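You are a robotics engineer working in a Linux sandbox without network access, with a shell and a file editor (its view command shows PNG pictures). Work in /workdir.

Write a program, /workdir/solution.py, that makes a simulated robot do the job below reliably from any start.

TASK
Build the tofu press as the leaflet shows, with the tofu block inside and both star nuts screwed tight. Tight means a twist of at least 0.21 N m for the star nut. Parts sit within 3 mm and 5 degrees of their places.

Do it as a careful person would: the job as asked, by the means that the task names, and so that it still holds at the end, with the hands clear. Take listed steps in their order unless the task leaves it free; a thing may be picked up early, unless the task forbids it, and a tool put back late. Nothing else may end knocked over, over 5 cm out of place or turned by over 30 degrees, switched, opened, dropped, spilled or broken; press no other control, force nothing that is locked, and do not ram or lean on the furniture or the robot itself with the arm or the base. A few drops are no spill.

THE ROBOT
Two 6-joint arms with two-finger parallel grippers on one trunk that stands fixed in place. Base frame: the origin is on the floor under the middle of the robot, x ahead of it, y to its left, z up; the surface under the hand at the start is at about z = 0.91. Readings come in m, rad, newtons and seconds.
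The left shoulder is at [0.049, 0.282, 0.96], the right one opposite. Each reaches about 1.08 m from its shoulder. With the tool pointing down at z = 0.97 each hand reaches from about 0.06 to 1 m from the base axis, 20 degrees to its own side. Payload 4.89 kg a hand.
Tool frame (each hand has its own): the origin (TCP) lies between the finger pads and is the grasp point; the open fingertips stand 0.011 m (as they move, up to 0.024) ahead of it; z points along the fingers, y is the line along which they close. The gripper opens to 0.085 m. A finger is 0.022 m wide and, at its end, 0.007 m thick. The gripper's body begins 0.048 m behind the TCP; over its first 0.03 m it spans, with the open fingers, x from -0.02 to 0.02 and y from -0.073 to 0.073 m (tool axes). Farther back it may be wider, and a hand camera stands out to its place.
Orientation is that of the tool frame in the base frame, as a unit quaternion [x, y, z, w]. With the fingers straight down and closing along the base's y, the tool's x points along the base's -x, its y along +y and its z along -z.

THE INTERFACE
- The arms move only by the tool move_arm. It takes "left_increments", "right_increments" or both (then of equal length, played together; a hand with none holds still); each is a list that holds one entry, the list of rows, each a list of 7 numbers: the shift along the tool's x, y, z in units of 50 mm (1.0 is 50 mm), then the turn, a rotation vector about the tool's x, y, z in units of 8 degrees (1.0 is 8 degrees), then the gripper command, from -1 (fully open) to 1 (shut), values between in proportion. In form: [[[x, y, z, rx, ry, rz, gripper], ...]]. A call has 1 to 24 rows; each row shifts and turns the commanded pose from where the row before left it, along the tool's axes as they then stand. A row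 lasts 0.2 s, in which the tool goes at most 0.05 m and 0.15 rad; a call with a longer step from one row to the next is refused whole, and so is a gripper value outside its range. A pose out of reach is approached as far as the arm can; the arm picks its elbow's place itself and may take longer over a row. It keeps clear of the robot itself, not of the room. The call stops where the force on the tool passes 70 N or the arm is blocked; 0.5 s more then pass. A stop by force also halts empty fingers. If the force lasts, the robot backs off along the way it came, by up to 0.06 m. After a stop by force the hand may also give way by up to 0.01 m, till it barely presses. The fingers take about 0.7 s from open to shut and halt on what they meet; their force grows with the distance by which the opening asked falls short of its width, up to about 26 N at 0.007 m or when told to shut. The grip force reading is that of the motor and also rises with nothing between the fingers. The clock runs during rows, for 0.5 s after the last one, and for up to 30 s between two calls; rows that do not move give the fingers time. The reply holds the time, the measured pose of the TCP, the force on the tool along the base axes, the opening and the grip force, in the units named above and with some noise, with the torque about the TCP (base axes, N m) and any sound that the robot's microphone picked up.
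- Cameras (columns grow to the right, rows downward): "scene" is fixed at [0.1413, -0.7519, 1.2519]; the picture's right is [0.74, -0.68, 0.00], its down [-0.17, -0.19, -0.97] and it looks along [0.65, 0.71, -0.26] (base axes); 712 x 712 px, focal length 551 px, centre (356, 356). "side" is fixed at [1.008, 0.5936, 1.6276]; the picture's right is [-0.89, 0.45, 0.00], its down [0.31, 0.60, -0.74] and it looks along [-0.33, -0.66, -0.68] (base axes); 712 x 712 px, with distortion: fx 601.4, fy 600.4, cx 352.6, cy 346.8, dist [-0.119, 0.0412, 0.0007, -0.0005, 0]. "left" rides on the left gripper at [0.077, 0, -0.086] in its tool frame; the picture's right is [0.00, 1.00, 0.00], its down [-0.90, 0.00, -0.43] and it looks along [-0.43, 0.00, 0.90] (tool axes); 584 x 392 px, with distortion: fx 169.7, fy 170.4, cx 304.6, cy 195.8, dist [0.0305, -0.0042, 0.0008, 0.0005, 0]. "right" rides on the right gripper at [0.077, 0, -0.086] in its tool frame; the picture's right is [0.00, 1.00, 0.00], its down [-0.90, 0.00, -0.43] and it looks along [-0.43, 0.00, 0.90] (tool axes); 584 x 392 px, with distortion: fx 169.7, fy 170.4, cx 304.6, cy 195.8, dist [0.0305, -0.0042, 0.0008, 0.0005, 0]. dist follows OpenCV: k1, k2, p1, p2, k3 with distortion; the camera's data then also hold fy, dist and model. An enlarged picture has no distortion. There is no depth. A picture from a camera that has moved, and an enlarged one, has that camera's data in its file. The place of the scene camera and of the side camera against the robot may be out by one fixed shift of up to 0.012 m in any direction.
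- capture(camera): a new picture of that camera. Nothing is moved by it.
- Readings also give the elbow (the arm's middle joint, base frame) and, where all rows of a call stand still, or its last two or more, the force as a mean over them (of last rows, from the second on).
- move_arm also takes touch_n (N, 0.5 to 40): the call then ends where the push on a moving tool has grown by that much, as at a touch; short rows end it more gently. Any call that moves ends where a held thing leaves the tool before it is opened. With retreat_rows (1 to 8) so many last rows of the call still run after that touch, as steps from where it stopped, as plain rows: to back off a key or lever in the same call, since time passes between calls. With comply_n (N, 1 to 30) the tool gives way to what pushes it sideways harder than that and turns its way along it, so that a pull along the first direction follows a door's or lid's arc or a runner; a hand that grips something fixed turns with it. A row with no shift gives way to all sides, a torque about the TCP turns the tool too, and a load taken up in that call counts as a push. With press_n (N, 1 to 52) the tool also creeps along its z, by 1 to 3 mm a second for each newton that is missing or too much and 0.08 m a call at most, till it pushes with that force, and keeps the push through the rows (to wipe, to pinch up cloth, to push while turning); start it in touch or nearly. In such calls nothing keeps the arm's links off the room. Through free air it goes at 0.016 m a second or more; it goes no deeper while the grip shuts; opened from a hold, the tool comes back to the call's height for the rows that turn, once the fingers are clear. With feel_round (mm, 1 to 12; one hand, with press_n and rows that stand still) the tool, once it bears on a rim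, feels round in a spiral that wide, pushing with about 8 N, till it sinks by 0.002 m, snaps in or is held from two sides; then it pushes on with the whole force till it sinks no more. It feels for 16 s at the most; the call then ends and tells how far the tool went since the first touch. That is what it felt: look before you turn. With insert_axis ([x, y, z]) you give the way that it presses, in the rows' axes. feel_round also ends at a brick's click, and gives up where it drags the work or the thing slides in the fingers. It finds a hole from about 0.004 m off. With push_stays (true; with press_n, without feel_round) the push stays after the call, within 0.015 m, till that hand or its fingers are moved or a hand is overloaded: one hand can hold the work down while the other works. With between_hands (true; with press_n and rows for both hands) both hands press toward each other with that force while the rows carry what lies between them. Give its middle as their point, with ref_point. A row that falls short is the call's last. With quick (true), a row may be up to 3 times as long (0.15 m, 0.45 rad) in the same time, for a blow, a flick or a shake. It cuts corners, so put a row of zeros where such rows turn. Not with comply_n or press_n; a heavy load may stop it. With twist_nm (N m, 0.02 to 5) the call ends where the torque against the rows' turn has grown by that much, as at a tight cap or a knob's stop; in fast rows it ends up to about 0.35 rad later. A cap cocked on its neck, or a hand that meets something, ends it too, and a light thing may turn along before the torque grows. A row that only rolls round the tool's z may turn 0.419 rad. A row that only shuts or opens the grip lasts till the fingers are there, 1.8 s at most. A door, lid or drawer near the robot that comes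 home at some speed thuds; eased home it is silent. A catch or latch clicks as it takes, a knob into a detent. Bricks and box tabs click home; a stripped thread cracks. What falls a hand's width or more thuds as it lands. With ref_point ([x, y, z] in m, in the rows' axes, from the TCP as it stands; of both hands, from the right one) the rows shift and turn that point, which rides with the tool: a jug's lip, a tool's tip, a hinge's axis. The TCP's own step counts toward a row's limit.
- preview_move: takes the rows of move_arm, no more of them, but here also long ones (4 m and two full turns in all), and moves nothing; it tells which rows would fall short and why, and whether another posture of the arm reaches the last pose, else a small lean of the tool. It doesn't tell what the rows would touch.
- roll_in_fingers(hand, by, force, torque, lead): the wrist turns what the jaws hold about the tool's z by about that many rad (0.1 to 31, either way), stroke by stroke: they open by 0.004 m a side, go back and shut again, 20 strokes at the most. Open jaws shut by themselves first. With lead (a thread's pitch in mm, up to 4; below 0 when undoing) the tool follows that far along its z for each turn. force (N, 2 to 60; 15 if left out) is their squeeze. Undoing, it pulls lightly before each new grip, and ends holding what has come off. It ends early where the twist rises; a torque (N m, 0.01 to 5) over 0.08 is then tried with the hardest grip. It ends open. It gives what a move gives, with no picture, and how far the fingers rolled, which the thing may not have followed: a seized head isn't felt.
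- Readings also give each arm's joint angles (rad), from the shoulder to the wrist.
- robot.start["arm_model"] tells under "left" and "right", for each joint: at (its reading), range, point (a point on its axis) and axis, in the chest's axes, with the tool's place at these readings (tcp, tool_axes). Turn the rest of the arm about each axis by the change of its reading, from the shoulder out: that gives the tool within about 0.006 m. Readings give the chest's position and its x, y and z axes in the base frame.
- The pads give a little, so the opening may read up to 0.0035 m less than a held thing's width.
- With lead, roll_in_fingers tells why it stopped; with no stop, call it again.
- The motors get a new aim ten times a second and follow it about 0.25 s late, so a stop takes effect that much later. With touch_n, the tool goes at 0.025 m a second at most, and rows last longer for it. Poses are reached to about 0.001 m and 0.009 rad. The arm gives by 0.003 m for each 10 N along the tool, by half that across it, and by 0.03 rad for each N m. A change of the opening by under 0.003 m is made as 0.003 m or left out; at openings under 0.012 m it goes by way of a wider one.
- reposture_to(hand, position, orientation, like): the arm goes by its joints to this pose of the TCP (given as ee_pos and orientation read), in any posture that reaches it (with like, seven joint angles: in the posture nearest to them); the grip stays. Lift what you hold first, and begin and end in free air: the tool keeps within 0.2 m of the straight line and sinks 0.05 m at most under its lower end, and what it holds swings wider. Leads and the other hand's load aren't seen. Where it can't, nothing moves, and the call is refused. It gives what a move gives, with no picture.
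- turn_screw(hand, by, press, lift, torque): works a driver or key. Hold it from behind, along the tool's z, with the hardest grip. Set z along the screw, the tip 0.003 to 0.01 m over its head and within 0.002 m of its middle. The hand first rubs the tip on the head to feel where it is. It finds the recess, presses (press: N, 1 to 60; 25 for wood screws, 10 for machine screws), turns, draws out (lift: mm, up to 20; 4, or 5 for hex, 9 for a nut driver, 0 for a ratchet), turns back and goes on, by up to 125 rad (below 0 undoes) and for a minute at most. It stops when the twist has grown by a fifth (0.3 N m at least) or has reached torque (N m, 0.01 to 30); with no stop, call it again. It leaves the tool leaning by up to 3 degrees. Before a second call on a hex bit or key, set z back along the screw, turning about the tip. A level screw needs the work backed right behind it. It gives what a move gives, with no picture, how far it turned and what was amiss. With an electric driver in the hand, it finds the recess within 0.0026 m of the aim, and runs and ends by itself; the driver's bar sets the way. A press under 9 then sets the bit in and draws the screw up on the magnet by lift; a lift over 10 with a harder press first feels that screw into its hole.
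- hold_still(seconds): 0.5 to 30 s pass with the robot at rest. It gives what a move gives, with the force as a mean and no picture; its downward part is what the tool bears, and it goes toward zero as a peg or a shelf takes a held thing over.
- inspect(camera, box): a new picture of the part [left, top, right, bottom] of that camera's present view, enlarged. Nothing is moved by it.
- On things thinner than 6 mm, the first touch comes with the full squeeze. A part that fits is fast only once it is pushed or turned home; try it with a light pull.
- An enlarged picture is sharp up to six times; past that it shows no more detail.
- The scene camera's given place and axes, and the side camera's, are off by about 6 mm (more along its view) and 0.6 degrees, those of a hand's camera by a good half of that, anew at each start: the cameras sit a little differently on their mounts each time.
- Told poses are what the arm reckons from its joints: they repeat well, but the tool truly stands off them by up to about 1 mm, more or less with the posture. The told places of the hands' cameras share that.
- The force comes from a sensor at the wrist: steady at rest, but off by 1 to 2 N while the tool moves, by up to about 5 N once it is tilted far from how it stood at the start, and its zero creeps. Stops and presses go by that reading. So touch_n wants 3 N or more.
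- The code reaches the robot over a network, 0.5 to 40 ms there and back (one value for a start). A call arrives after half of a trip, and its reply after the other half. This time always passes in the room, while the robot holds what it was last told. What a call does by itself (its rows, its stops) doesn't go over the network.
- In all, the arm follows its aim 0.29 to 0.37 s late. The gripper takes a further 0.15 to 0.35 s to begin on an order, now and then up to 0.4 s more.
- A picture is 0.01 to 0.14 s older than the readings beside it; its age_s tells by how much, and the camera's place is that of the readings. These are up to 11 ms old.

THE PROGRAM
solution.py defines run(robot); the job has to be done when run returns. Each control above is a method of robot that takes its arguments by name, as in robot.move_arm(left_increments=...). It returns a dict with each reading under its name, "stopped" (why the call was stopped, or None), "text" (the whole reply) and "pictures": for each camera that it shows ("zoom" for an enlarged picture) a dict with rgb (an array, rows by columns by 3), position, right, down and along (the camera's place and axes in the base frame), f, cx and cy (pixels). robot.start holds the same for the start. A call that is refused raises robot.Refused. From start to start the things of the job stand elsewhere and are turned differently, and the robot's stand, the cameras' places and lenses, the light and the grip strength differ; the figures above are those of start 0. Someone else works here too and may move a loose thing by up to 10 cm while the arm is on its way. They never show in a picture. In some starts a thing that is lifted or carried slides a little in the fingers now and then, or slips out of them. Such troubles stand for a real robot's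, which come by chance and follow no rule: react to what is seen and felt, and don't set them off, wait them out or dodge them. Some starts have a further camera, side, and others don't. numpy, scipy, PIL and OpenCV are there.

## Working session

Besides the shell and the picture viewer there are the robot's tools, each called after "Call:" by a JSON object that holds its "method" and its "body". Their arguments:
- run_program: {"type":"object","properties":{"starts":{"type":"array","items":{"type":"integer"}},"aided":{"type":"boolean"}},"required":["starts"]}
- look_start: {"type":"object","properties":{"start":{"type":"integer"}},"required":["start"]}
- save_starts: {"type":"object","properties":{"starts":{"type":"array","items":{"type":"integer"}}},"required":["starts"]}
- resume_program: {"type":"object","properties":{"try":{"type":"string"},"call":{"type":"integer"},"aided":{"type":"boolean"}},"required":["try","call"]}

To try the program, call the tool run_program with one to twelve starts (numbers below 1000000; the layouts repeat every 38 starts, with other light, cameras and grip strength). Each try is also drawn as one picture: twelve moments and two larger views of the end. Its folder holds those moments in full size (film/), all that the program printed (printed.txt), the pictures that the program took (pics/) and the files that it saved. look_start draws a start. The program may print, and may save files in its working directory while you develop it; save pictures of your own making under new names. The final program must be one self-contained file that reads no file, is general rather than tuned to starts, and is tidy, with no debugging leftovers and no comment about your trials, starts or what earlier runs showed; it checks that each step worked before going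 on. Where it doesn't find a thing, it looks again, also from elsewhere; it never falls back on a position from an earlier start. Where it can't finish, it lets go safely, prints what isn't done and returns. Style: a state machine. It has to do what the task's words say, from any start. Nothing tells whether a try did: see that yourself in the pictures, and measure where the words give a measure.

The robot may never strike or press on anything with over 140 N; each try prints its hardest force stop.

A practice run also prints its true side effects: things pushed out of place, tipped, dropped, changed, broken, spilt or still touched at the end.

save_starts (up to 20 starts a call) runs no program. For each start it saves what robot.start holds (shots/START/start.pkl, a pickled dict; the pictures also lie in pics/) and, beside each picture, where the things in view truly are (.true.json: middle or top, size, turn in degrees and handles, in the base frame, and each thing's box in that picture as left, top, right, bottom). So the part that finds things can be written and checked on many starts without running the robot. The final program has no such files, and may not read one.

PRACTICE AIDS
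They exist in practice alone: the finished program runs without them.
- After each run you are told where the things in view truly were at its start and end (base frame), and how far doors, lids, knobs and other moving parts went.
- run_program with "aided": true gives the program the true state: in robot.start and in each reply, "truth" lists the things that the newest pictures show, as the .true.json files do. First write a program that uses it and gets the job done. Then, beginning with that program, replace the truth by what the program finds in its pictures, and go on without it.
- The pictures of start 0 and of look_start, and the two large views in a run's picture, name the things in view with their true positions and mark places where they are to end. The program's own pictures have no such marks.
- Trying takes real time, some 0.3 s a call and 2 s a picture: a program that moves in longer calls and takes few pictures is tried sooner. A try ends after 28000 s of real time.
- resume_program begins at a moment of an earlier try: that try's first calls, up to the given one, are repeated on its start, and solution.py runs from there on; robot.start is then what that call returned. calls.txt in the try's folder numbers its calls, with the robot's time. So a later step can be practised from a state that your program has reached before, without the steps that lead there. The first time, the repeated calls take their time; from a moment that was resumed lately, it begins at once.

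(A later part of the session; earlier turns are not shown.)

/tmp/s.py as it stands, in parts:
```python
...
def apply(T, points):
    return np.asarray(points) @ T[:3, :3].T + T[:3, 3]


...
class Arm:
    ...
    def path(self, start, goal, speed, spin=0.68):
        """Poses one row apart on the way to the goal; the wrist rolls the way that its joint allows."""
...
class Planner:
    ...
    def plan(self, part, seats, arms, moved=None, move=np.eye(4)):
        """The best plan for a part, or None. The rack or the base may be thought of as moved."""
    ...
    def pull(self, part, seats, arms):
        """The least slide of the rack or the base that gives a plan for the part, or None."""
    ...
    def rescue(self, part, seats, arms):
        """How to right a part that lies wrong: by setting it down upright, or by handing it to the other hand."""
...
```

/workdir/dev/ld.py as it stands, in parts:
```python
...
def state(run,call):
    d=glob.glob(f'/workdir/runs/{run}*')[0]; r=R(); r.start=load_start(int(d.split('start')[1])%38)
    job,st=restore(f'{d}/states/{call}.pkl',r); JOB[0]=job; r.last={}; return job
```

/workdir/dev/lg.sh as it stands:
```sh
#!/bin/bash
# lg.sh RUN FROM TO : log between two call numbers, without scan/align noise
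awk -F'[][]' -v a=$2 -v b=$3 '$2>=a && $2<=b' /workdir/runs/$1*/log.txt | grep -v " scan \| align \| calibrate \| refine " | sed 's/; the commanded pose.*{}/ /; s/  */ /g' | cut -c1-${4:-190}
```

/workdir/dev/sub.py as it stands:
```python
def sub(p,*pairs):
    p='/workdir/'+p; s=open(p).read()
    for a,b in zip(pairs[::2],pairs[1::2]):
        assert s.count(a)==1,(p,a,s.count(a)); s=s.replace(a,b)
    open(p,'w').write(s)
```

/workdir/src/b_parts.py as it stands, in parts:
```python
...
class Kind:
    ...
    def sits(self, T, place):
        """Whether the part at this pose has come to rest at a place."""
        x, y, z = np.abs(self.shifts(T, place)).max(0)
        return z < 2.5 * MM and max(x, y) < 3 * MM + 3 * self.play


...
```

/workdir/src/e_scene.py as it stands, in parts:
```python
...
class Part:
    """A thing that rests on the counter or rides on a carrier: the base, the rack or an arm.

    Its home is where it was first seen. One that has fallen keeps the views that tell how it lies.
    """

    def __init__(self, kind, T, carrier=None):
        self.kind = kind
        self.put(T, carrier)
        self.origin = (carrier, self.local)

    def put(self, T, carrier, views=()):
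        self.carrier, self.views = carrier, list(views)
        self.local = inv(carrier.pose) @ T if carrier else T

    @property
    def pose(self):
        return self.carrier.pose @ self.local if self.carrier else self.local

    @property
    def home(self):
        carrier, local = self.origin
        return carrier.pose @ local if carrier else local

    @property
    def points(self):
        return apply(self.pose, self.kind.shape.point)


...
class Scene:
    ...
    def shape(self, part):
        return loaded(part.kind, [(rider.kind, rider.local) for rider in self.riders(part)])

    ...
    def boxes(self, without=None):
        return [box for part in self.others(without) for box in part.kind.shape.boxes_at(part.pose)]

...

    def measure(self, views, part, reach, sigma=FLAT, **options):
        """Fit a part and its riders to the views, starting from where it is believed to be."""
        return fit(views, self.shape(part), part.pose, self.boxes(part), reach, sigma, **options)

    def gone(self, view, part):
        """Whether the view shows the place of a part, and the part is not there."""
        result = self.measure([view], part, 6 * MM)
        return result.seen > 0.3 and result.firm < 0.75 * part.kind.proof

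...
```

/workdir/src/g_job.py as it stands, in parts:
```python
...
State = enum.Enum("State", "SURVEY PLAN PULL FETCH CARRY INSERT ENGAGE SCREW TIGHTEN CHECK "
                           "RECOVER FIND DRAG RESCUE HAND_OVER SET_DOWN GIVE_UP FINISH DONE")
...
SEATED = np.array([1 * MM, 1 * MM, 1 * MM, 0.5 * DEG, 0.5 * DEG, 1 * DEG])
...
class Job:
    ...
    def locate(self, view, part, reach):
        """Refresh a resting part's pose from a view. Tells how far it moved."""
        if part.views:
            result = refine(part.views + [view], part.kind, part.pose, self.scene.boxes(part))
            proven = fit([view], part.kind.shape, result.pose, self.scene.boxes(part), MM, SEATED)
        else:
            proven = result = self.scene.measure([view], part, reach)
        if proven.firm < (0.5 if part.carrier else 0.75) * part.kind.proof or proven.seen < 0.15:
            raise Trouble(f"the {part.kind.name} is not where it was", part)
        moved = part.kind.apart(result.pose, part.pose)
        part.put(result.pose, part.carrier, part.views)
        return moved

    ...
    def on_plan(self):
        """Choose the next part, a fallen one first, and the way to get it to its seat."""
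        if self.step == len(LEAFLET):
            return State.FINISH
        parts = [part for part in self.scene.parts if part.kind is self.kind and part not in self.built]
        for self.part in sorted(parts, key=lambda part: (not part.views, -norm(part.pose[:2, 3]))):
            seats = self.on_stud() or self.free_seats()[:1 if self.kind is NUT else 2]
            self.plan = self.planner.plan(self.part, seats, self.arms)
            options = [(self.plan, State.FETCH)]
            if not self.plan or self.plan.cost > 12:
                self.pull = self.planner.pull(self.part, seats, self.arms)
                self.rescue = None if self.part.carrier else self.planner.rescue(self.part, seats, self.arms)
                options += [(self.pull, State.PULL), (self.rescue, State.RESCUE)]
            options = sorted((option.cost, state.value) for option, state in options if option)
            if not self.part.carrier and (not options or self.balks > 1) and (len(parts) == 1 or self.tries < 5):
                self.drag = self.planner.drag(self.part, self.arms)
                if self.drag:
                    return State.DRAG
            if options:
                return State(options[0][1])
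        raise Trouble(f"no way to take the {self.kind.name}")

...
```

```bash
cd /workdir; dev/lg.sh 045_start69 178 260 | grep -v "search\|FIND\|PLAN" | head -80; cat runs/045_start69/printed.txt | tail -20; grep -h "grip 4[5-8]\.[0-9] gap" runs/04[345]*/log.txt | awk '{print $3,$5,$6}' | head -60 | tr '\n' ';'
```

```text
[185] plan tofu left cost 3.5 tool [-0. -0. 35.8] tilt 0 seat [ 0. 0. 29.]
[185] == FETCH step 5 left sim 445.2 real 925 cpu 170
[187] v68 locate tofu r12 sup 0.48 firm 0.40 seen 1.00 d [ 0.76 -0.12 0. 0. -0. 1.66] 
[187] PRINT fetch: the tofu is not where it was
[187] == RECOVER step 5 left sim 472.5 real 950 cpu 170
[188] grip 64.0 gap 0.064 0.0
[195] plan tofu left cost 4.3 tool [-8. 0. 35.8] tilt 0 seat [ 0. 0. 29.]
[195] == FETCH step 5 left sim 500.8 real 1025 cpu 209
[198] v72 locate tofu r12 sup 0.44 firm 0.30 seen 1.00 d [-0.23 0.67 0. 0. 0. 0.7 ] 
[198] PRINT fetch: the tofu is not where it was
[198] == RECOVER step 5 left sim 529.9 real 1055 cpu 210
[199] grip 64.0 gap 0.064 0.0
[207] plan tofu left cost 4.1 tool [-0. -0. 35.8] tilt 0 seat [ 0. 0. 29.]
[207] == FETCH step 5 left sim 559.4 real 1131 cpu 246
[209] v76 locate tofu r12 sup 0.55 firm 0.51 seen 1.00 d [ 0.25 -0.3 0. -0. -0. 0.84] 
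[211] feel False short [-0.28 -0.37 0. ] F [0.7 0. 0.6] M [0.04 0.1 0.01]
[213] grip 50.8 gap 0.0512 0.5
[214] grip 44.5 gap 0.0452 2.0
[216] v78 reckon tofu r1 sup 0.66 firm 0.62 seen 1.00 d [ 0.24 -0. 0.11 -0.06 -0.35 0.34] 
[216] v78 reckon tofu r10 sup 0.75 firm 0.64 seen 0.98 d [-0.58 0.37 1.12 -0.06 0.21 0.27] 
[216] part in seat [-194. 130.61 -11.38 0.18 0.19 -9.9 ] in hand [-0.06 0.4 -0.32 0.06 0.28 -0.27]
[217] == CARRY step 5 left sim 593.1 real 1172 cpu 247
[220] v79 watch base r10 sup 0.69 firm 0.69 seen 0.53 d [-0.51 -0.05 -0.56 -0.09 -0.01 0.46] 
[220] v79+80 reckon tofu r1 sup 0.49 firm 0.58 seen 0.91 d [-0.09 0.26 -0.18 -0.04 -0.24 0.18] 
[220] v79+80 reckon tofu r10 sup 0.58 firm 0.52 seen 0.89 d [ 0.46 0.39 -1.11 -0.24 -0.3 -0.11] 
[220] part in seat [ 1.87 1.2 130.97 -0.2 -0.11 -0.44] in hand [-0.32 0.54 0.79 0.24 -0.02 0.11]
[220] truth tofu block off [ 0.07 -0.67 0.29] {'yaw': -134.0, 'tilt': 0} yaw believed 46.3
[220] == INSERT step 5 left sim 597.6 real 1185 cpu 249
[222] feel False short [ 0.36 0.69 -0.53] F [ 0.5 -0.2 -1.7] M [0.03 0.08 0.01]
[224] v81 watch base r3 sup 0.67 firm 0.64 seen 0.53 d [-0.27 0.39 0.45 -0.09 -0.08 -0.03] 
[224] v81+82 reckon tofu r1 sup 0.65 firm 0.60 seen 0.87 d [-0.39 0.22 0.95 -0.12 0.06 0.04] 
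[224] v81+82 reckon tofu r10 sup 0.65 firm 0.59 seen 0.84 d [-0.31 0.34 0.95 -0.1 0.06 -0.11] 
[224] part in seat [ 0.81 -0.41 43.91 0.03 -0.03 0.26] in hand [ 0.03 0.3 -0.15 0.12 0.04 -0.04]
[226] settle 2 calls, miss [[-0.22, 0.28, -0.92], [0.05, 0.03, -0.9]]
[227] feel False short [ 0.24 -0.48 -0.26] F [ 0.9 -0.9 -0.9] M [0.14 0.15 0.02]
[229] v83 watch base r2 sup 0.65 firm 0.63 seen 0.47 d [-0.09 0.1 0.69 -0.03 -0.08 0.1 ] 
[229] v83+84 reckon tofu r1 sup 0.69 firm 0.66 seen 0.68 d [-0.28 0.28 0.33 -0.08 -0.01 0.2 ] 
[229] v83+84 reckon tofu r10 sup 0.69 firm 0.66 seen 0.68 d [-0.28 0.28 0.33 -0.08 -0.01 0.2 ] 
[229] part in seat [-0.46 -0.45 27.2 0.06 0.07 0.31] in hand [ 0.31 0.33 -0.48 0.08 0.04 -0.2 ]
[230] grip 58.0 gap 0.0581 0.1
[231] truth tofu block off [ 0.86 -0.36 -0.99] {'yaw': -133.0, 'tilt': 0} yaw believed 46.8
[231] == CHECK step 5 left sim 612.2 real 1216 cpu 250
[233] v85 watch base r5 sup 0.70 firm 0.69 seen 0.63 d [ 0.33 -0.12 0.05 -0.07 -0.15 -0.09] 
[233] v85+86 on_check tofu r1 sup 0.64 firm 0.49 seen 0.52 d [ 0.26 0.82 0.27 0.08 -0.02 0.5 ] 
[233] v85+86 on_check tofu r10 sup 0.64 firm 0.49 seen 0.52 d [ 0.26 0.94 0.33 0.26 -0.12 0.63] 
[233] truth tofu block off [ 0.61 -0.5 -0.35] {'yaw': -133.0, 'tilt': 0} yaw believed 46.7
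[233] plan lid left cost 0.5 tool [ 0. 0. 39.26] tilt 0 seat [ 0. 0. 62.]
[233] == FETCH step 6 left sim 612.2 real 1220 cpu 250
[236] v87 locate lid r12 sup 0.73 firm 0.74 seen 0.95 d [ 0.22 1.16 0. -0. 0. 0.04] 
[238] feel False short [-0.67 0.45 0.14] F [ 0.7 -0.2 -0.2] M [0.03 0.1 0. ]
[239] grip 0.0 gap 0.0221 27.5
[241] == CARRY step 6 left sim 626.1 real 1240 cpu 251
[244] v88 watch base r10 sup 0.62 firm 0.58 seen 0.54 d [ 0.16 -0.17 -0.49 -0.07 -0.03 0.06] 
[244] v88+89 reckon lid r1 sup 0.73 firm 0.68 seen 0.80 d [ 0.21 -0.22 0.2 -0.03 -0.21 -0.19] 
[244] v88+89 reckon lid r10 sup 0.73 firm 0.68 seen 0.80 d [ 0.23 -0.22 0.21 -0.03 -0.24 -0.19] 
[244] part in seat [ 0.95 -0.1 98.79 0.07 0.19 -0.3 ] in hand [-0.69 0.2 0.05 -0.03 0.46 0.19]
[244] truth pressing lid off [0.26 0.03 0.2 ] {'yaw': -134.0, 'tilt': 0} yaw believed -133.5
[244] == INSERT step 6 left sim 631.5 real 1254 cpu 251
[246] feel False short [-0.06 -0.95 -0.31] F [ 0.3 -0.2 -1. ] M [0.07 0.02 0.01]
[248] v90 watch base r3 sup 0.68 firm 0.66 seen 0.66 d [ 0.26 0.1 0.48 -0.09 -0.2 -0.1 ] 
[248] v90+91 reckon lid r1 sup 0.74 firm 0.69 seen 0.74 d [-0.38 -0.5 0.71 0.08 0.18 -0.05] 
[248] v90+91 reckon lid r10 sup 0.74 firm 0.69 seen 0.74 d [-0.39 -0.5 0.71 0.08 0.2 -0.04] 
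[248] part in seat [ 0.59 0.61 10.93 0.34 -0.25 0.4 ] in hand [-0.95 0.56 -0.66 0.08 0.28 0.05]
[249] settle 1 calls, miss [[-0.32, 0.01, 0.47], [-0.53, 0.21, 0.46]]
[250] feel False short [0.08 0.25 0.11] F [ 1.1 -0.9 -0.3] M [0.12 0.16 0.01]
[252] v92 watch base r2 sup 0.68 firm 0.65 seen 0.68 d [-0.59 -0.08 0.34 -0.08 -0.2 0.03] 
[252] v92+93 reckon lid r1 sup 0.72 firm 0.71 seen 0.61 d [ 0.6 -0.25 -0.05 0.09 0.06 -0.08] 
[252] v92+93 reckon lid r10 sup 0.72 firm 0.71 seen 0.61 d [ 0.6 -0.25 -0.06 0.08 0.08 -0.09] 
[252] part in seat [-0.24 0.17 0.52 0.08 0.04 0.14] in hand [-0.31 0.31 -0.61 0.09 0.22 0.08]
[253] grip 28.0 gap 0.0281 0.1
[254] truth pressing lid off [ 0.76 -0.2 0.16] {'yaw': -133.0, 'tilt': 0} yaw believed -133.3
[254] == CHECK step 6 left sim 643.1 real 1281 cpu 252
[256] v94 watch base r5 sup 0.69 firm 0.66 seen 0.69 d [ 0.16 -0.21 0.21 -0.1 -0.11 -0.06] 
[256] v94+95 on_check lid r1 sup 0.77 firm 0.76 seen 0.74 d [-0. 0.25 0.16 0.25 -0.15 0.16] 
[256] v94+95 on_check lid r10 sup 0.78 firm 0.75 seen 0.74 d [-0. 0.28 0.16 0.32 -0.17 0.14] 
[256] truth pressing lid off [ 0.45 -0.28 0.29] {'yaw': -133.0, 'tilt': 0} yaw believed -133.4
[256] plan bar left cost 0.0 tool [ 0. 0. 27.53] tilt 0 seat [ 0. 0. 94.]
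[256] == FETCH step 7 left sim 643.1 real 1284 cpu 253
[259] v96 locate bar r12 sup 0.63 firm 0.61 seen 1.00 d [-1.45 -0.39 0. 0. 0. 0.09] 
fetch: the tofu gave way in the fingers
fetch: the tofu is not where it was
fetch: the tofu is not where it was
fetch: the tofu is not where it was
fetch: the tofu is not where it was
The press is built.
46.5 0.0475 2.3;46.5 0.0471 2.2;46.5 0.0473 2.0;46.0 0.0468 2.4;46.5 0.0467 1.8;46.5 0.0472 1.7;46.5 0.0472 0.7;46.5 0.0473 2.5;46.5 0.0475 2.9;46.5 0.0476 1.9;46.5 0.0468 2.8;46.5 0.0473 1.7;46.5 0.0472 2.4;46.5 0.0473 2.0;46.5 0.0473 2.0;
```

```bash
cd /workdir; grep -n "measure(" src/*.py dev/*.py | cut -c1-170; python - <<'E'
import sys; sys.path.insert(0,'dev')
from sub import sub
sub('src/e_scene.py',
'''    def measure(self, views, part, reach, sigma=FLAT, **options):
        """Fit a part and its riders to the views, starting from where it is believed to be."""
        return fit(views, self.shape(part), part.pose, self.boxes(part), reach, sigma, **options)
''','''    def measure(self, view, part, T, reach, sigma=FLAT):
        """Fit a part and its riders to a view, starting from this pose. A grip may have left the tofu narrower."""
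        shapes = map(tofu_shape, (52, 50.5, 49)) if part.kind is TOFU else [self.shape(part)]
        return max((fit([view], shape, T, self.boxes(part), reach, sigma) for shape in shapes),
                   key=lambda result: result.support)
''',
'self.measure([view], part, 6 * MM)','self.measure(view, part, part.pose, 6 * MM)')
sub('src/g_job.py',
'proven = fit([view], part.kind.shape, result.pose, self.scene.boxes(part), MM, SEATED)','proven = self.scene.measure(view, part, result.pose, MM, SEATED)',
'proven = result = self.scene.measure([view], part, reach)','proven = result = self.scene.measure(view, part, part.pose, reach)',
'''            self.plan = self.planner.plan(self.part, seats, self.arms)
            options = [(self.plan, State.FETCH)]
            if not self.plan or self.plan.cost > 12:
                self.pull = self.planner.pull(self.part, seats, self.arms)
                self.rescue = None if self.part.carrier else self.planner.rescue(self.part, seats, self.arms)
                options += [(self.pull, State.PULL), (self.rescue, State.RESCUE)]
            options = sorted((option.cost, state.value) for option, state in options if option)
''','''            self.plan, self.pull, self.rescue = self.planner.plan(self.part, seats, self.arms), None, None
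            if not self.plan or self.plan.cost > 12:
                self.pull = self.planner.pull(self.part, seats, self.arms)
                if self.part.views or not (self.plan or self.pull or self.part.at_home):
                    self.rescue = self.planner.rescue(self.part, seats, self.arms)
            options = [(self.plan, State.FETCH), (self.pull, State.PULL), (self.rescue, State.RESCUE)]
            options = sorted((option.cost, state.value) for option, state in options if option)
''')
sub('src/e_scene.py','''    @property
    def points(self):
        return apply(self.pose, self.kind.shape.point)
''','''    @property
    def at_home(self):
        return self.kind.sits(self.pose, self.home)

    @property
    def points(self):
        return apply(self.pose, self.kind.shape.point)
''')
E
cat dev/pt.py; cat dev/sumlog.py
```

```text
src/e_scene.py:85:    def measure(self, views, part, reach, sigma=FLAT, **options):
src/e_scene.py:91:        result = self.measure([view], part, 6 * MM)
src/g_job.py:117:            proven = result = self.scene.measure([view], part, reach)
dev/x2.py:14:        press=scene.measure(view,base,reach,NEAR)
import sys,time; sys.path[:0]=['/workdir/src','/workdir/dev']
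from f_plan import *
from common import *
NAMES={'press base':BASE,'drain grid':GRID,'tofu block':TOFU,'pressing lid':LID,'press bar':BAR,'star nut':NUT,'long mould board':LONG,'short mould board':SHORT}
class R: pass
def setup(i):
    r=R(); r.start=load(i); arms=[Arm(r,'left'),Arm(r,'right')]; T=truth(i); sc=Scene()
    bs=[t for t in T if 'mould' in t['name']]; c=np.mean([t['centre'][:2] for t in bs],0); d=np.mean([t['centre'][:2] for t in bs if 'long' in t['name']],0)-c
    sc.add(RACK,shift(*c,COUNTER)@turn(z=math.atan2(d[1],d[0])-math.pi/2))
    for t in T:
        k=NAMES.get(t['name'])
        if k and k not in(LONG,SHORT): sc.add(k,shift(*t['centre'][:2],COUNTER+(.005 if k is TOFU else 0))@turn(z=t['yaw']*DEG))
    pl=Planner(sc,arms); pl.note_kit(); return sc,pl,arms
if __name__=='__main__':
  for i in map(int,sys.argv[1:]):
    sc,pl,arms=setup(i); base=sc.first(BASE); out=[]; t0=time.time(); used=[]
    for kind in LEAFLET:
        part=max(sc.loose(kind),key=lambda p:p.pose[0,3]); seats=[s for s in kind.seats if not any(norm(p.local[:3,3]-s[:3,3])<.01 for p in sc.riders(base,kind))]
        if kind is NUT: seats=[max(seats,key=lambda s:(base.pose@s)[0,3])]
        p=pl.plan(part,seats,arms)
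        if not p or p.cost>12:
            t1=time.time(); u=pl.pull(part,seats,arms)
            if u and (not p or u.cost<p.cost):
                out.append(f'[PULL {u.thing.kind.name} {np.round(u.step[:2]*1e3)} {u.angle/DEG:.0f} by {u.hold.arm.side[0]} {time.time()-t1:.0f}s]'); u.thing.put(slid(u)@u.thing.pose,None); p=pl.plan(part,seats,arms)
        if p:
            tilt=math.degrees(math.acos(-p.tool[2,2].clip(-1,1))); out.append(f'{kind.name[:2]}:{p.arm.side[0]}{tilt:.0f}/{p.cost:.0f}'); part.put(base.pose@p.seat,base); arms=[p.arm]+[a for a in arms if a is not p.arm]
        else: out.append(kind.name[:2]+':NONE'); part.put(base.pose@seats[0],base)
    print(i,f'{time.time()-t0:.0f}s',' '.join(out),flush=True)
"""sumlog.py RUN : one line per step."""
import sys,glob,re
for d in sorted(glob.glob(f'/workdir/runs/{sys.argv[1]}*')):
    L=open(d+'/log.txt').read().splitlines(); steps={}; step=0; st=None
    for l in L:
        m=re.search(r'== (\w+) step (\d+) (\w+) sim ([\d.]+)',l)
        if m: st,step=m[1],int(m[2]); s=steps.setdefault(step,dict(t=float(m[4]),ev=[],n=0,al=[],held=[],hand=None,chk=0,w=[])); s['arm']=m[3][0]
        if m and st in('PULL','DRAG','RESCUE','HAND_OVER','SET_DOWN','GIVE_UP'): s['ev'].append(st)
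        if not steps: continue
        s=steps[step]; sup=re.search(r'sup ([\d.]+)',l)
        if 'settle' in l: s['n']+=1
        if ' align ' in l and 'r25' not in l: s['al'].append(float(sup[1]))
        if ' watch ' in l: s['w'].append(float(sup[1]))
        if ' reckon ' in l: s['held'].append(float(sup[1]))
        if ' on_check ' in l: s['chk']=max(s['chk'],float(sup[1]))
        if 'in hand' in l: s['hand']=[float(v) for v in re.findall(r'-?[\d.]+',l.split('in hand')[1])]
        if ' search ' in l and 'worth' in l: s['ev'].append('found '+re.sub(r'at \[.*?\] |truth [a-z ]*',' ',l.split('worth ')[1]))
        if 'INJECT' in l: s['ev'].append('inj')
        if 'PRINT' in l: s['ev'].append(l.replace('PRINT ','').replace('the commanded pose is now the measured one','')[:110])
    out=[]
    for k,s in steps.items():
        if k>9: out.append(' '.join(s['ev'])); continue
        held=[max(s['held'][i:i+2]) for i in range(0,len(s['held']),2)]
        slid=f" hand({s['hand'][0]:.0f},{s['hand'][2]:.0f},{s['hand'][4]:.0f}°)" if s['hand'] and max(abs(s['hand'][0]),abs(s['hand'][2]),abs(s['hand'][4])*1.5)>2 else ''
        low=''.join(f" {n}{min(v):.2f}" for n,v,t in(('al',s['al'],.55),('w',s['w'],.55),('held',held,.55),('chk',[s['chk']],.55)) if v and min(v)<t)
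        out.append(f"{k}{s['arm']}"+(f" x{s['n']}" if s['n']!=1 else '')+slid+low+''.join(' {'+e+'}' for e in s['ev']))
    print(d.split('/')[-1],' | '.join(out),L[-1].split(']')[1])
```

Call:
{"method": "run_program", "body": {"starts": [75,76,78,79,80,81,82,83,84,85,86,87], "aided": true}}

```text
start 75: the program ran to its end; ended at 828 s after 302 calls; force stops 0; side effects: none; picture: runs/046_start75/film.png
truly, at the start (base frame, m): press base middle [0.748, -0.075, 0.967], turned -132.0 degrees; long mould board middle [0.925, 0.152, 0.943], turned -113.0 degrees; short mould board middle [0.844, 0.187, 0.94], turned -113.0 degrees; long mould board middle [0.965, 0.135, 0.943], turned -113.0 degrees; short mould board middle [0.884, 0.17, 0.94], turned -113.0 degrees; drain grid middle [0.535, -0.345, 0.914], turned -75.0 degrees; tofu block middle [0.528, -0.134, 0.931], turned -129.0 degrees; pressing lid middle [0.618, -0.243, 0.926], turned 180.0 degrees; press bar middle [0.64, 0.016, 0.917], turned -143.0 degrees; star nut middle [0.434, -0.191, 0.921], turned -100.0 degrees; star nut middle [0.476, -0.242, 0.921], turned 101.0 degrees; tofu dish middle [0.528, -0.134, 0.915], turned -129.0 degrees
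truly, at the end (base frame, m): press base middle [0.738, -0.081, 0.967], turned -132.0 degrees; long mould board middle [0.763, -0.103, 0.952], turned -132.0 degrees; short mould board middle [0.704, -0.117, 0.955], turned 138.0 degrees; long mould board middle [0.713, -0.057, 0.952], turned -132.0 degrees; short mould board middle [0.772, -0.043, 0.955], turned 138.0 degrees; drain grid middle [0.738, -0.08, 0.934], turned -132.0 degrees; tofu block middle [0.739, -0.08, 0.955], turned -132.0 degrees; pressing lid middle [0.739, -0.08, 0.988], turned -132.0 degrees; press bar middle [0.737, -0.081, 1.011], turned -132.0 degrees; star nut middle [0.68, -0.144, 1.029], turned -56.0 degrees; star nut middle [0.796, -0.017, 1.029], turned -173.0 degrees
truly, parts that move: kitchen scale tare button slides from 0 (shut) to 2 (open) mm: -0 at the start, -0 to -0 on the way, -0 at the end
fetch: the drain grid is not where it was
The press is built.

start 76: the program ran to its end; ended at 862 s after 326 calls; force stops 0; side effects: none; picture: runs/046_start76/film.png
truly, at the start (base frame, m): press base middle [0.752, -0.055, 0.967], turned -142.0 degrees; long mould board middle [0.916, 0.116, 0.943], turned -143.0 degrees; short mould board middle [0.863, 0.186, 0.94], turned -143.0 degrees; long mould board middle [0.942, 0.081, 0.943], turned -143.0 degrees; short mould board middle [0.89, 0.151, 0.94], turned -143.0 degrees; drain grid middle [0.546, -0.325, 0.914], turned -71.0 degrees; tofu block middle [0.534, -0.16, 0.931], turned -112.0 degrees; pressing lid middle [0.628, -0.234, 0.926], turned 133.0 degrees; press bar middle [0.634, 0.017, 0.917], turned -130.0 degrees; star nut middle [0.464, -0.27, 0.921], turned -90.0 degrees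; star nut middle [0.393, -0.21, 0.921], turned 48.0 degrees; tofu dish middle [0.534, -0.16, 0.915], turned -112.0 degrees; trivet middle [0.707, -0.396, 0.919], turned -135.0 degrees; measuring jug middle [0.87, -0.233, 0.982], turned -105.0 degrees
truly, at the end (base frame, m): press base middle [0.722, -0.073, 0.967], turned -142.0 degrees; long mould board middle [0.701, -0.046, 0.952], turned -142.0 degrees; short mould board middle [0.683, -0.104, 0.955], turned 128.0 degrees; long mould board middle [0.743, -0.1, 0.952], turned -142.0 degrees; short mould board middle [0.762, -0.041, 0.955], turned 128.0 degrees; drain grid middle [0.723, -0.072, 0.934], turned 39.0 degrees; tofu block middle [0.726, -0.071, 0.955], turned -142.0 degrees; pressing lid middle [0.724, -0.073, 0.988], turned -142.0 degrees; press bar middle [0.721, -0.073, 1.011], turned -142.0 degrees; star nut middle [0.79, -0.02, 1.029], turned -11.0 degrees; star nut middle [0.654, -0.126, 1.029], turned 107.0 degrees
truly, parts that move: kitchen scale tare button slides from 0 (shut) to 2 (open) mm: -0 at the start, -0 to -0 on the way, -0 at the end
fetch: the fingers missed the star nut
The press is built.

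start 78: the program ran to its end; ended at 930 s after 314 calls; force stops 0; side effects: none; picture: runs/046_start78/film.png
truly, at the start (base frame, m): press base middle [0.72, 0.055, 0.967], turned -138.0 degrees; long mould board middle [0.863, 0.237, 0.943], turned -148.0 degrees; short mould board middle [0.817, 0.312, 0.94], turned -148.0 degrees; long mould board middle [0.886, 0.2, 0.943], turned -148.0 degrees; short mould board middle [0.84, 0.275, 0.94], turned -148.0 degrees; drain grid middle [0.485, -0.206, 0.914], turned -126.0 degrees; tofu block middle [0.516, -0.049, 0.931], turned -132.0 degrees; pressing lid middle [0.607, -0.126, 0.926], turned -56.0 degrees; press bar middle [0.657, 0.151, 0.917], turned -132.0 degrees; star nut middle [0.428, -0.152, 0.921], turned 153.0 degrees; star nut middle [0.517, -0.266, 0.921], turned 136.0 degrees; tofu dish middle [0.516, -0.049, 0.915], turned -132.0 degrees
truly, at the end (base frame, m): press base middle [0.719, 0.055, 0.967], turned -138.0 degrees; long mould board middle [0.696, 0.08, 0.952], turned -138.0 degrees; short mould board middle [0.681, 0.021, 0.955], turned 132.0 degrees; long mould board middle [0.742, 0.03, 0.952], turned -138.0 degrees; short mould board middle [0.756, 0.089, 0.955], turned 132.0 degrees; drain grid middle [0.718, 0.055, 0.934], turned -138.0 degrees; tofu block middle [0.719, 0.055, 0.955], turned -138.0 degrees; pressing lid middle [0.719, 0.055, 0.988], turned 42.0 degrees; press bar middle [0.72, 0.056, 1.011], turned -138.0 degrees; star nut middle [0.655, -0.002, 1.029], turned -116.0 degrees; star nut middle [0.783, 0.113, 1.029], turned -119.0 degrees
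truly, parts that move: kitchen scale tare button slides from 0 (shut) to 2 (open) mm: -0 at the start, -0 to -0 on the way, -0 at the end
fetch: the star nut is not where it was
fetch: stopped in row 1 (left hand): the held thing left the tool; the commanded pose is now the measured one
The press is built.

start 79: the program ran to its end; ended at 738 s after 289 calls; force stops 0; side effects: none; picture: runs/046_start79/film.png
truly, at the start (base frame, m): press base middle [0.757, -0.072, 0.967], turned -139.0 degrees; long mould board middle [0.921, 0.121, 0.943], turned -134.0 degrees; short mould board middle [0.857, 0.182, 0.94], turned -134.0 degrees; long mould board middle [0.953, 0.091, 0.943], turned -134.0 degrees; short mould board middle [0.889, 0.151, 0.94], turned -134.0 degrees; drain grid middle [0.593, -0.305, 0.914], turned -148.0 degrees; tofu block middle [0.534, -0.131, 0.931], turned -135.0 degrees; pressing lid middle [0.662, -0.209, 0.926], turned 126.0 degrees; press bar middle [0.669, 0.016, 0.917], turned -135.0 degrees; star nut middle [0.454, -0.263, 0.921], turned 106.0 degrees; star nut middle [0.507, -0.236, 0.921], turned 134.0 degrees; tofu dish middle [0.534, -0.131, 0.915], turned -135.0 degrees; trivet middle [0.707, -0.396, 0.919], turned -135.0 degrees; measuring jug middle [0.87, -0.233, 0.982], turned -105.0 degrees
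truly, at the end (base frame, m): press base middle [0.739, -0.085, 0.967], turned -140.0 degrees; long mould board middle [0.718, -0.058, 0.952], turned -140.0 degrees; short mould board middle [0.701, -0.117, 0.955], turned 130.0 degrees; long mould board middle [0.762, -0.11, 0.952], turned -140.0 degrees; short mould board middle [0.778, -0.051, 0.955], turned 130.0 degrees; drain grid middle [0.74, -0.084, 0.934], turned -141.0 degrees; tofu block middle [0.741, -0.083, 0.955], turned -140.0 degrees; pressing lid middle [0.741, -0.084, 0.988], turned -140.0 degrees; press bar middle [0.739, -0.085, 1.011], turned -140.0 degrees; star nut middle [0.674, -0.14, 1.029], turned 177.0 degrees; star nut middle [0.805, -0.029, 1.029], turned 178.0 degrees
truly, parts that move: kitchen scale tare button slides from 0 (shut) to 2 (open) mm: -0 at the start, -0 to -0 on the way, -0 at the end
The press is built.

start 80: the program ran to its end; ended at 712 s after 280 calls; force stops 0; side effects: none; picture: runs/046_start80/film.png
truly, at the start (base frame, m): press base middle [0.789, 0.041, 0.967], turned -145.0 degrees; long mould board middle [0.932, 0.242, 0.943], turned -136.0 degrees; short mould board middle [0.872, 0.306, 0.94], turned -136.0 degrees; long mould board middle [0.963, 0.21, 0.943], turned -136.0 degrees; short mould board middle [0.902, 0.274, 0.94], turned -136.0 degrees; drain grid middle [0.528, -0.159, 0.914], turned -61.0 degrees; tofu block middle [0.589, -0.035, 0.931], turned -129.0 degrees; pressing lid middle [0.686, -0.141, 0.926], turned -129.0 degrees; press bar middle [0.687, 0.125, 0.917], turned -142.0 degrees; star nut middle [0.427, -0.131, 0.921], turned 68.0 degrees; star nut middle [0.479, -0.065, 0.921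], turned -147.0 degrees; tofu dish middle [0.589, -0.035, 0.915], turned -129.0 degrees; trivet middle [0.742, -0.29, 0.919], turned -135.0 degrees
truly, at the end (base frame, m): press base middle [0.768, 0.049, 0.967], turned -144.0 degrees; long mould board middle [0.748, 0.077, 0.952], turned -144.0 degrees; short mould board middle [0.727, 0.02, 0.955], turned 126.0 degrees; long mould board middle [0.788, 0.022, 0.952], turned -144.0 degrees; short mould board middle [0.809, 0.079, 0.955], turned 126.0 degrees; drain grid middle [0.768, 0.05, 0.934], turned 36.0 degrees; tofu block middle [0.77, 0.05, 0.955], turned -143.0 degrees; pressing lid middle [0.769, 0.05, 0.988], turned -144.0 degrees; press bar middle [0.768, 0.049, 1.011], turned -144.0 degrees; star nut middle [0.698, -0.002, 1.029], turned 112.0 degrees; star nut middle [0.838, 0.099, 1.029], turned -62.0 degrees
truly, parts that move: kitchen scale tare button slides from 0 (shut) to 2 (open) mm: -0 at the start, -0 to -0 on the way, -0 at the end
The press is built.

start 81: the program ran to its end; ended at 765 s after 295 calls; force stops 0; side effects: none; picture: runs/046_start81/film.png
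truly, at the start (base frame, m): press base middle [0.746, 0.094, 0.967], turned -147.0 degrees; long mould board middle [0.926, 0.257, 0.943], turned -145.0 degrees; short mould board middle [0.876, 0.329, 0.94], turned -145.0 degrees; long mould board middle [0.951, 0.221, 0.943], turned -145.0 degrees; short mould board middle [0.901, 0.293, 0.94], turned -145.0 degrees; drain grid middle [0.558, -0.187, 0.914], turned -142.0 degrees; tofu block middle [0.525, 0.011, 0.931], turned -129.0 degrees; pressing lid middle [0.628, -0.097, 0.926], turned -53.0 degrees; press bar middle [0.676, 0.177, 0.917], turned -135.0 degrees; star nut middle [0.463, -0.062, 0.921], turned -151.0 degrees; star nut middle [0.431, -0.127, 0.921], turned -173.0 degrees; trivet middle [0.707, -0.255, 0.919], turned -135.0 degrees; tofu dish middle [0.525, 0.011, 0.915], turned -129.0 degrees; measuring jug middle [0.87, -0.092, 0.982], turned -105.0 degrees
truly, at the end (base frame, m): press base middle [0.744, 0.097, 0.967], turned -148.0 degrees; long mould board middle [0.726, 0.126, 0.952], turned -148.0 degrees; short mould board middle [0.702, 0.071, 0.955], turned 122.0 degrees; long mould board middle [0.762, 0.068, 0.952], turned -148.0 degrees; short mould board middle [0.787, 0.124, 0.955], turned 122.0 degrees; drain grid middle [0.745, 0.097, 0.934], turned -148.0 degrees; tofu block middle [0.744, 0.097, 0.955], turned -148.0 degrees; pressing lid middle [0.745, 0.097, 0.988], turned 31.0 degrees; press bar middle [0.744, 0.097, 1.011], turned -148.0 degrees; star nut middle [0.817, 0.142, 1.029], turned -76.0 degrees; star nut middle [0.671, 0.051, 1.029], turned -134.0 degrees
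truly, parts that move: kitchen scale tare button slides from 0 (shut) to 2 (open) mm: -0 at the start, -0 to -0 on the way, -0 at the end
carry: stopped in row 6 (left hand): the held thing left the tool; the commanded pose is now the measured one
The press is built.

start 82: the program ran to its end; ended at 745 s after 277 calls; force stops 0; side effects: none; picture: runs/046_start82/film.png
truly, at the start (base frame, m): press base middle [0.723, 0.045, 0.967], turned -134.0 degrees; long mould board middle [0.864, 0.247, 0.943], turned -150.0 degrees; short mould board middle [0.821, 0.324, 0.94], turned -150.0 degrees; long mould board middle [0.886, 0.209, 0.943], turned -150.0 degrees; short mould board middle [0.843, 0.286, 0.94], turned -150.0 degrees; drain grid middle [0.521, -0.171, 0.914], turned 148.0 degrees; tofu block middle [0.495, -0.008, 0.931], turned -128.0 degrees; pressing lid middle [0.619, -0.11, 0.926], turned -4.0 degrees; press bar middle [0.641, 0.163, 0.917], turned -143.0 degrees; star nut middle [0.422, -0.078, 0.921], turned -49.0 degrees; star nut middle [0.353, -0.138, 0.921], turned -23.0 degrees; tofu dish middle [0.495, -0.008, 0.915], turned -128.0 degrees; trivet middle [0.672, -0.29, 0.919], turned -135.0 degrees
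truly, at the end (base frame, m): press base middle [0.722, 0.046, 0.967], turned -136.0 degrees; long mould board middle [0.698, 0.071, 0.952], turned -136.0 degrees; short mould board middle [0.685, 0.012, 0.955], turned 134.0 degrees; long mould board middle [0.745, 0.022, 0.952], turned -136.0 degrees; short mould board middle [0.758, 0.082, 0.955], turned 134.0 degrees; drain grid middle [0.722, 0.047, 0.934], turned -136.0 degrees; tofu block middle [0.722, 0.046, 0.955], turned -137.0 degrees; pressing lid middle [0.722, 0.046, 0.988], turned 44.0 degrees; press bar middle [0.722, 0.046, 1.011], turned -136.0 degrees; star nut middle [0.784, 0.106, 1.029], turned -1.0 degrees; star nut middle [0.66, -0.013, 1.029], turned 63.0 degrees
truly, parts that move: kitchen scale tare button slides from 0 (shut) to 2 (open) mm: -0 at the start, -0 to -0 on the way, -0 at the end; dial turns from 0 (shut) to 355 (open) degrees: 0 at the start, 0 to 0 on the way, 0 at the end
The press is built.

start 83: the program ran to its end; ended at 780 s after 275 calls; force stops 0; side effects: none; picture: runs/046_start83/film.png
truly, at the start (base frame, m): press base middle [0.707, 0.06, 0.967], turned -136.0 degrees; long mould board middle [0.894, 0.249, 0.943], turned -118.0 degrees; short mould board middle [0.817, 0.29, 0.94], turned -118.0 degrees; long mould board middle [0.933, 0.229, 0.943], turned -118.0 degrees; short mould board middle [0.856, 0.27, 0.94], turned -118.0 degrees; drain grid middle [0.48, -0.19, 0.914], turned -116.0 degrees; tofu block middle [0.52, -0.028, 0.931], turned -130.0 degrees; pressing lid middle [0.593, -0.108, 0.926], turned -48.0 degrees; press bar middle [0.657, 0.16, 0.917], turned -140.0 degrees; star nut middle [0.346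, -0.134, 0.921], turned 74.0 degrees; star nut middle [0.43, -0.091, 0.921], turned -12.0 degrees; tofu dish middle [0.52, -0.028, 0.915], turned -130.0 degrees; trivet middle [0.672, -0.29, 0.919], turned -135.0 degrees; measuring jug middle [0.834, -0.127, 0.982], turned -105.0 degrees
truly, at the end (base frame, m): press base middle [0.707, 0.058, 0.967], turned -136.0 degrees; long mould board middle [0.683, 0.082, 0.952], turned -136.0 degrees; short mould board middle [0.67, 0.022, 0.955], turned 134.0 degrees; long mould board middle [0.731, 0.033, 0.952], turned -136.0 degrees; short mould board middle [0.743, 0.092, 0.955], turned 134.0 degrees; drain grid middle [0.707, 0.057, 0.934], turned -136.0 degrees; tofu block middle [0.707, 0.057, 0.955], turned -136.0 degrees; pressing lid middle [0.707, 0.057, 0.988], turned 44.0 degrees; press bar middle [0.707, 0.057, 1.011], turned -136.0 degrees; star nut middle [0.646, -0.002, 1.029], turned 127.0 degrees; star nut middle [0.769, 0.118, 1.029], turned 64.0 degrees
truly, parts that move: kitchen scale tare button slides from 0 (shut) to 2 (open) mm: -0 at the start, -0 to -0 on the way, -0 at the end; dial turns from 0 (shut) to 355 (open) degrees: 0 at the start, 0 to 0 on the way, 0 at the end
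fetch: the bar is not where it was
The press is built.

start 84: the program ran to its end; ended at 747 s after 291 calls; force stops 0; side effects: none; picture: runs/046_start84/film.png
truly, at the start (base frame, m): press base middle [0.797, 0.036, 0.967], turned -134.0 degrees; long mould board middle [0.965, 0.248, 0.943], turned -129.0 degrees; short mould board middle [0.897, 0.303, 0.94], turned -129.0 degrees; long mould board middle [0.999, 0.22, 0.943], turned -129.0 degrees; short mould board middle [0.931, 0.275, 0.94], turned -129.0 degrees; drain grid middle [0.574, -0.238, 0.914], turned -170.0 degrees; tofu block middle [0.592, -0.051, 0.931], turned -147.0 degrees; pressing lid middle [0.669, -0.143, 0.926], turned -64.0 degrees; press bar middle [0.714, 0.152, 0.917], turned -142.0 degrees; star nut middle [0.485, -0.156, 0.921], turned 38.0 degrees; star nut middle [0.475, -0.087, 0.921], turned 31.0 degrees; tofu dish middle [0.592, -0.051, 0.915], turned -147.0 degrees; trivet middle [0.742, -0.29, 0.919], turned -135.0 degrees
truly, at the end (base frame, m): press base middle [0.773, 0.043, 0.967], turned -133.0 degrees; long mould board middle [0.748, 0.066, 0.952], turned -133.0 degrees; short mould board middle [0.739, 0.006, 0.955], turned 137.0 degrees; long mould board middle [0.798, 0.02, 0.952], turned -133.0 degrees; short mould board middle [0.807, 0.08, 0.955], turned 137.0 degrees; drain grid middle [0.773, 0.043, 0.934], turned -133.0 degrees; tofu block middle [0.773, 0.043, 0.955], turned -133.0 degrees; pressing lid middle [0.775, 0.043, 0.988], turned -133.0 degrees; press bar middle [0.772, 0.044, 1.011], turned -133.0 degrees; star nut middle [0.832, 0.106, 1.029], turned 127.0 degrees; star nut middle [0.714, -0.019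, 1.029], turned 64.0 degrees
truly, parts that move: kitchen scale tare button slides from 0 (shut) to 2 (open) mm: -0 at the start, -0 to -0 on the way, -0 at the end
The press is built.

start 85: the program ran to its end; ended at 731 s after 269 calls; force stops 0; side effects: none; picture: runs/046_start85/film.png
truly, at the start (base frame, m): press base middle [0.625, 0.039, 0.967], turned -134.0 degrees; long mould board middle [0.752, 0.227, 0.943], turned -131.0 degrees; short mould board middle [0.686, 0.285, 0.94], turned -131.0 degrees; long mould board middle [0.785, 0.198, 0.943], turned -131.0 degrees; short mould board middle [0.719, 0.256, 0.94], turned -131.0 degrees; drain grid middle [0.431, -0.22, 0.914], turned 67.0 degrees; tofu block middle [0.428, -0.034, 0.931], turned -133.0 degrees; pressing lid middle [0.519, -0.132, 0.926], turned 55.0 degrees; press bar middle [0.539, 0.11, 0.917], turned -143.0 degrees; star nut middle [0.316, -0.111, 0.921], turned -125.0 degrees; star nut middle [0.37, -0.137, 0.921], turned -41.0 degrees; trivet middle [0.601, -0.29, 0.919], turned -135.0 degrees; measuring jug middle [0.764, -0.127, 0.982], turned -105.0 degrees; tofu dish middle [0.428, -0.034, 0.915], turned -133.0 degrees; board rack middle [0.736, 0.241, 0.916], turned -131.0 degrees; press leaflet middle [0.9, -0.364, 1.043], turned -135.0 degrees
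truly, at the end (base frame, m): press base middle [0.627, 0.037, 0.967], turned -135.0 degrees; long mould board middle [0.603, 0.062, 0.952], turned -136.0 degrees; short mould board middle [0.59, 0.002, 0.955], turned 134.0 degrees; long mould board middle [0.65, 0.013, 0.952], turned -136.0 degrees; short mould board middle [0.662, 0.072, 0.955], turned 134.0 degrees; drain grid middle [0.626, 0.037, 0.934], turned 44.0 degrees; tofu block middle [0.626, 0.036, 0.955], turned -136.0 degrees; pressing lid middle [0.626, 0.037, 0.988], turned 45.0 degrees; press bar middle [0.626, 0.037, 1.011], turned -135.0 degrees; star nut middle [0.565, -0.023, 1.029], turned -55.0 degrees; star nut middle [0.688, 0.098, 1.029], turned 65.0 degrees
truly, parts that move: kitchen scale tare button slides from 0 (shut) to 2 (open) mm: -0 at the start, -0 to -0 on the way, -0 at the end
The press is built.

start 86: the program ran to its end; ended at 736 s after 275 calls; force stops 0; side effects: none; picture: runs/046_start86/film.png
truly, at the start (base frame, m): press base middle [0.737, 0.009, 0.967], turned -133.0 degrees; long mould board middle [0.911, 0.189, 0.943], turned -156.0 degrees; short mould board middle [0.876, 0.269, 0.94], turned -156.0 degrees; long mould board middle [0.929, 0.148, 0.943], turned -156.0 degrees; short mould board middle [0.893, 0.229, 0.94], turned -156.0 degrees; drain grid middle [0.553, -0.254, 0.914], turned 95.0 degrees; tofu block middle [0.543, -0.074, 0.931], turned -137.0 degrees; pressing lid middle [0.605, -0.139, 0.926], turned -141.0 degrees; press bar middle [0.65, 0.085, 0.917], turned -125.0 degrees; star nut middle [0.409, -0.161, 0.921], turned 0.0 degrees; star nut middle [0.464, -0.191, 0.921], turned 146.0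 degrees; tofu dish middle [0.543, -0.074, 0.915], turned -137.0 degrees; trivet middle [0.707, -0.325, 0.919], turned -135.0 degrees; measuring jug middle [0.87, -0.163, 0.982], turned -105.0 degrees
truly, at the end (base frame, m): press base middle [0.734, 0.009, 0.967], turned -133.0 degrees; long mould board middle [0.709, 0.032, 0.952], turned -133.0 degrees; short mould board middle [0.699, -0.028, 0.955], turned 137.0 degrees; long mould board middle [0.759, -0.015, 0.952], turned -133.0 degrees; short mould board middle [0.769, 0.045, 0.955], turned 137.0 degrees; drain grid middle [0.734, 0.008, 0.934], turned 47.0 degrees; tofu block middle [0.734, 0.008, 0.955], turned -134.0 degrees; pressing lid middle [0.734, 0.008, 0.988], turned -133.0 degrees; press bar middle [0.734, 0.009, 1.011], turned -133.0 degrees; star nut middle [0.675, -0.054, 1.029], turned 66.0 degrees; star nut middle [0.793, 0.072, 1.029], turned -116.0 degrees
truly, parts that move: kitchen scale tare button slides from 0 (shut) to 2 (open) mm: -0 at the start, -0 to -0 on the way, -0 at the end
The press is built.

start 87: the program ran to its end; ended at 698 s after 260 calls; force stops 0; side effects: none; picture: runs/046_start87/film.png
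truly, at the start (base frame, m): press base middle [0.665, 0.074, 0.967], turned -142.0 degrees; long mould board middle [0.816, 0.27, 0.943], turned -114.0 degrees; short mould board middle [0.736, 0.305, 0.94], turned -114.0 degrees; long mould board middle [0.857, 0.252, 0.943], turned -114.0 degrees; short mould board middle [0.776, 0.287, 0.94], turned -114.0 degrees; drain grid middle [0.456, -0.182, 0.914], turned -26.0 degrees; tofu block middle [0.448, 0.015, 0.931], turned -131.0 degrees; pressing lid middle [0.517, -0.077, 0.926], turned 42.0 degrees; press bar middle [0.588, 0.175, 0.917], turned -127.0 degrees; star nut middle [0.368, -0.046, 0.921], turned -134.0 degrees; star nut middle [0.347, -0.101, 0.921], turned 154.0 degrees; tofu dish middle [0.448, 0.015, 0.915], turned -131.0 degrees; trivet middle [0.636, -0.255, 0.919], turned -135.0 degrees; measuring jug middle [0.799, -0.092, 0.982], turned -105.0 degrees
truly, at the end (base frame, m): press base middle [0.665, 0.075, 0.967], turned -142.0 degrees; long mould board middle [0.643, 0.102, 0.952], turned -142.0 degrees; short mould board middle [0.625, 0.044, 0.955], turned 129.0 degrees; long mould board middle [0.686, 0.048, 0.952], turned -142.0 degrees; short mould board middle [0.704, 0.106, 0.955], turned 129.0 degrees; drain grid middle [0.665, 0.075, 0.934], turned 39.0 degrees; tofu block middle [0.664, 0.074, 0.955], turned -142.0 degrees; pressing lid middle [0.665, 0.074, 0.988], turned 39.0 degrees; press bar middle [0.665, 0.075, 1.011], turned -142.0 degrees; star nut middle [0.732, 0.128, 1.029], turned -59.0 degrees; star nut middle [0.597, 0.021, 1.029], turned -120.0 degrees
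truly, parts that move: kitchen scale tare button slides from 0 (shut) to 2 (open) mm: -0 at the start, -0 to -0 on the way, -0 at the end
The press is built.
```

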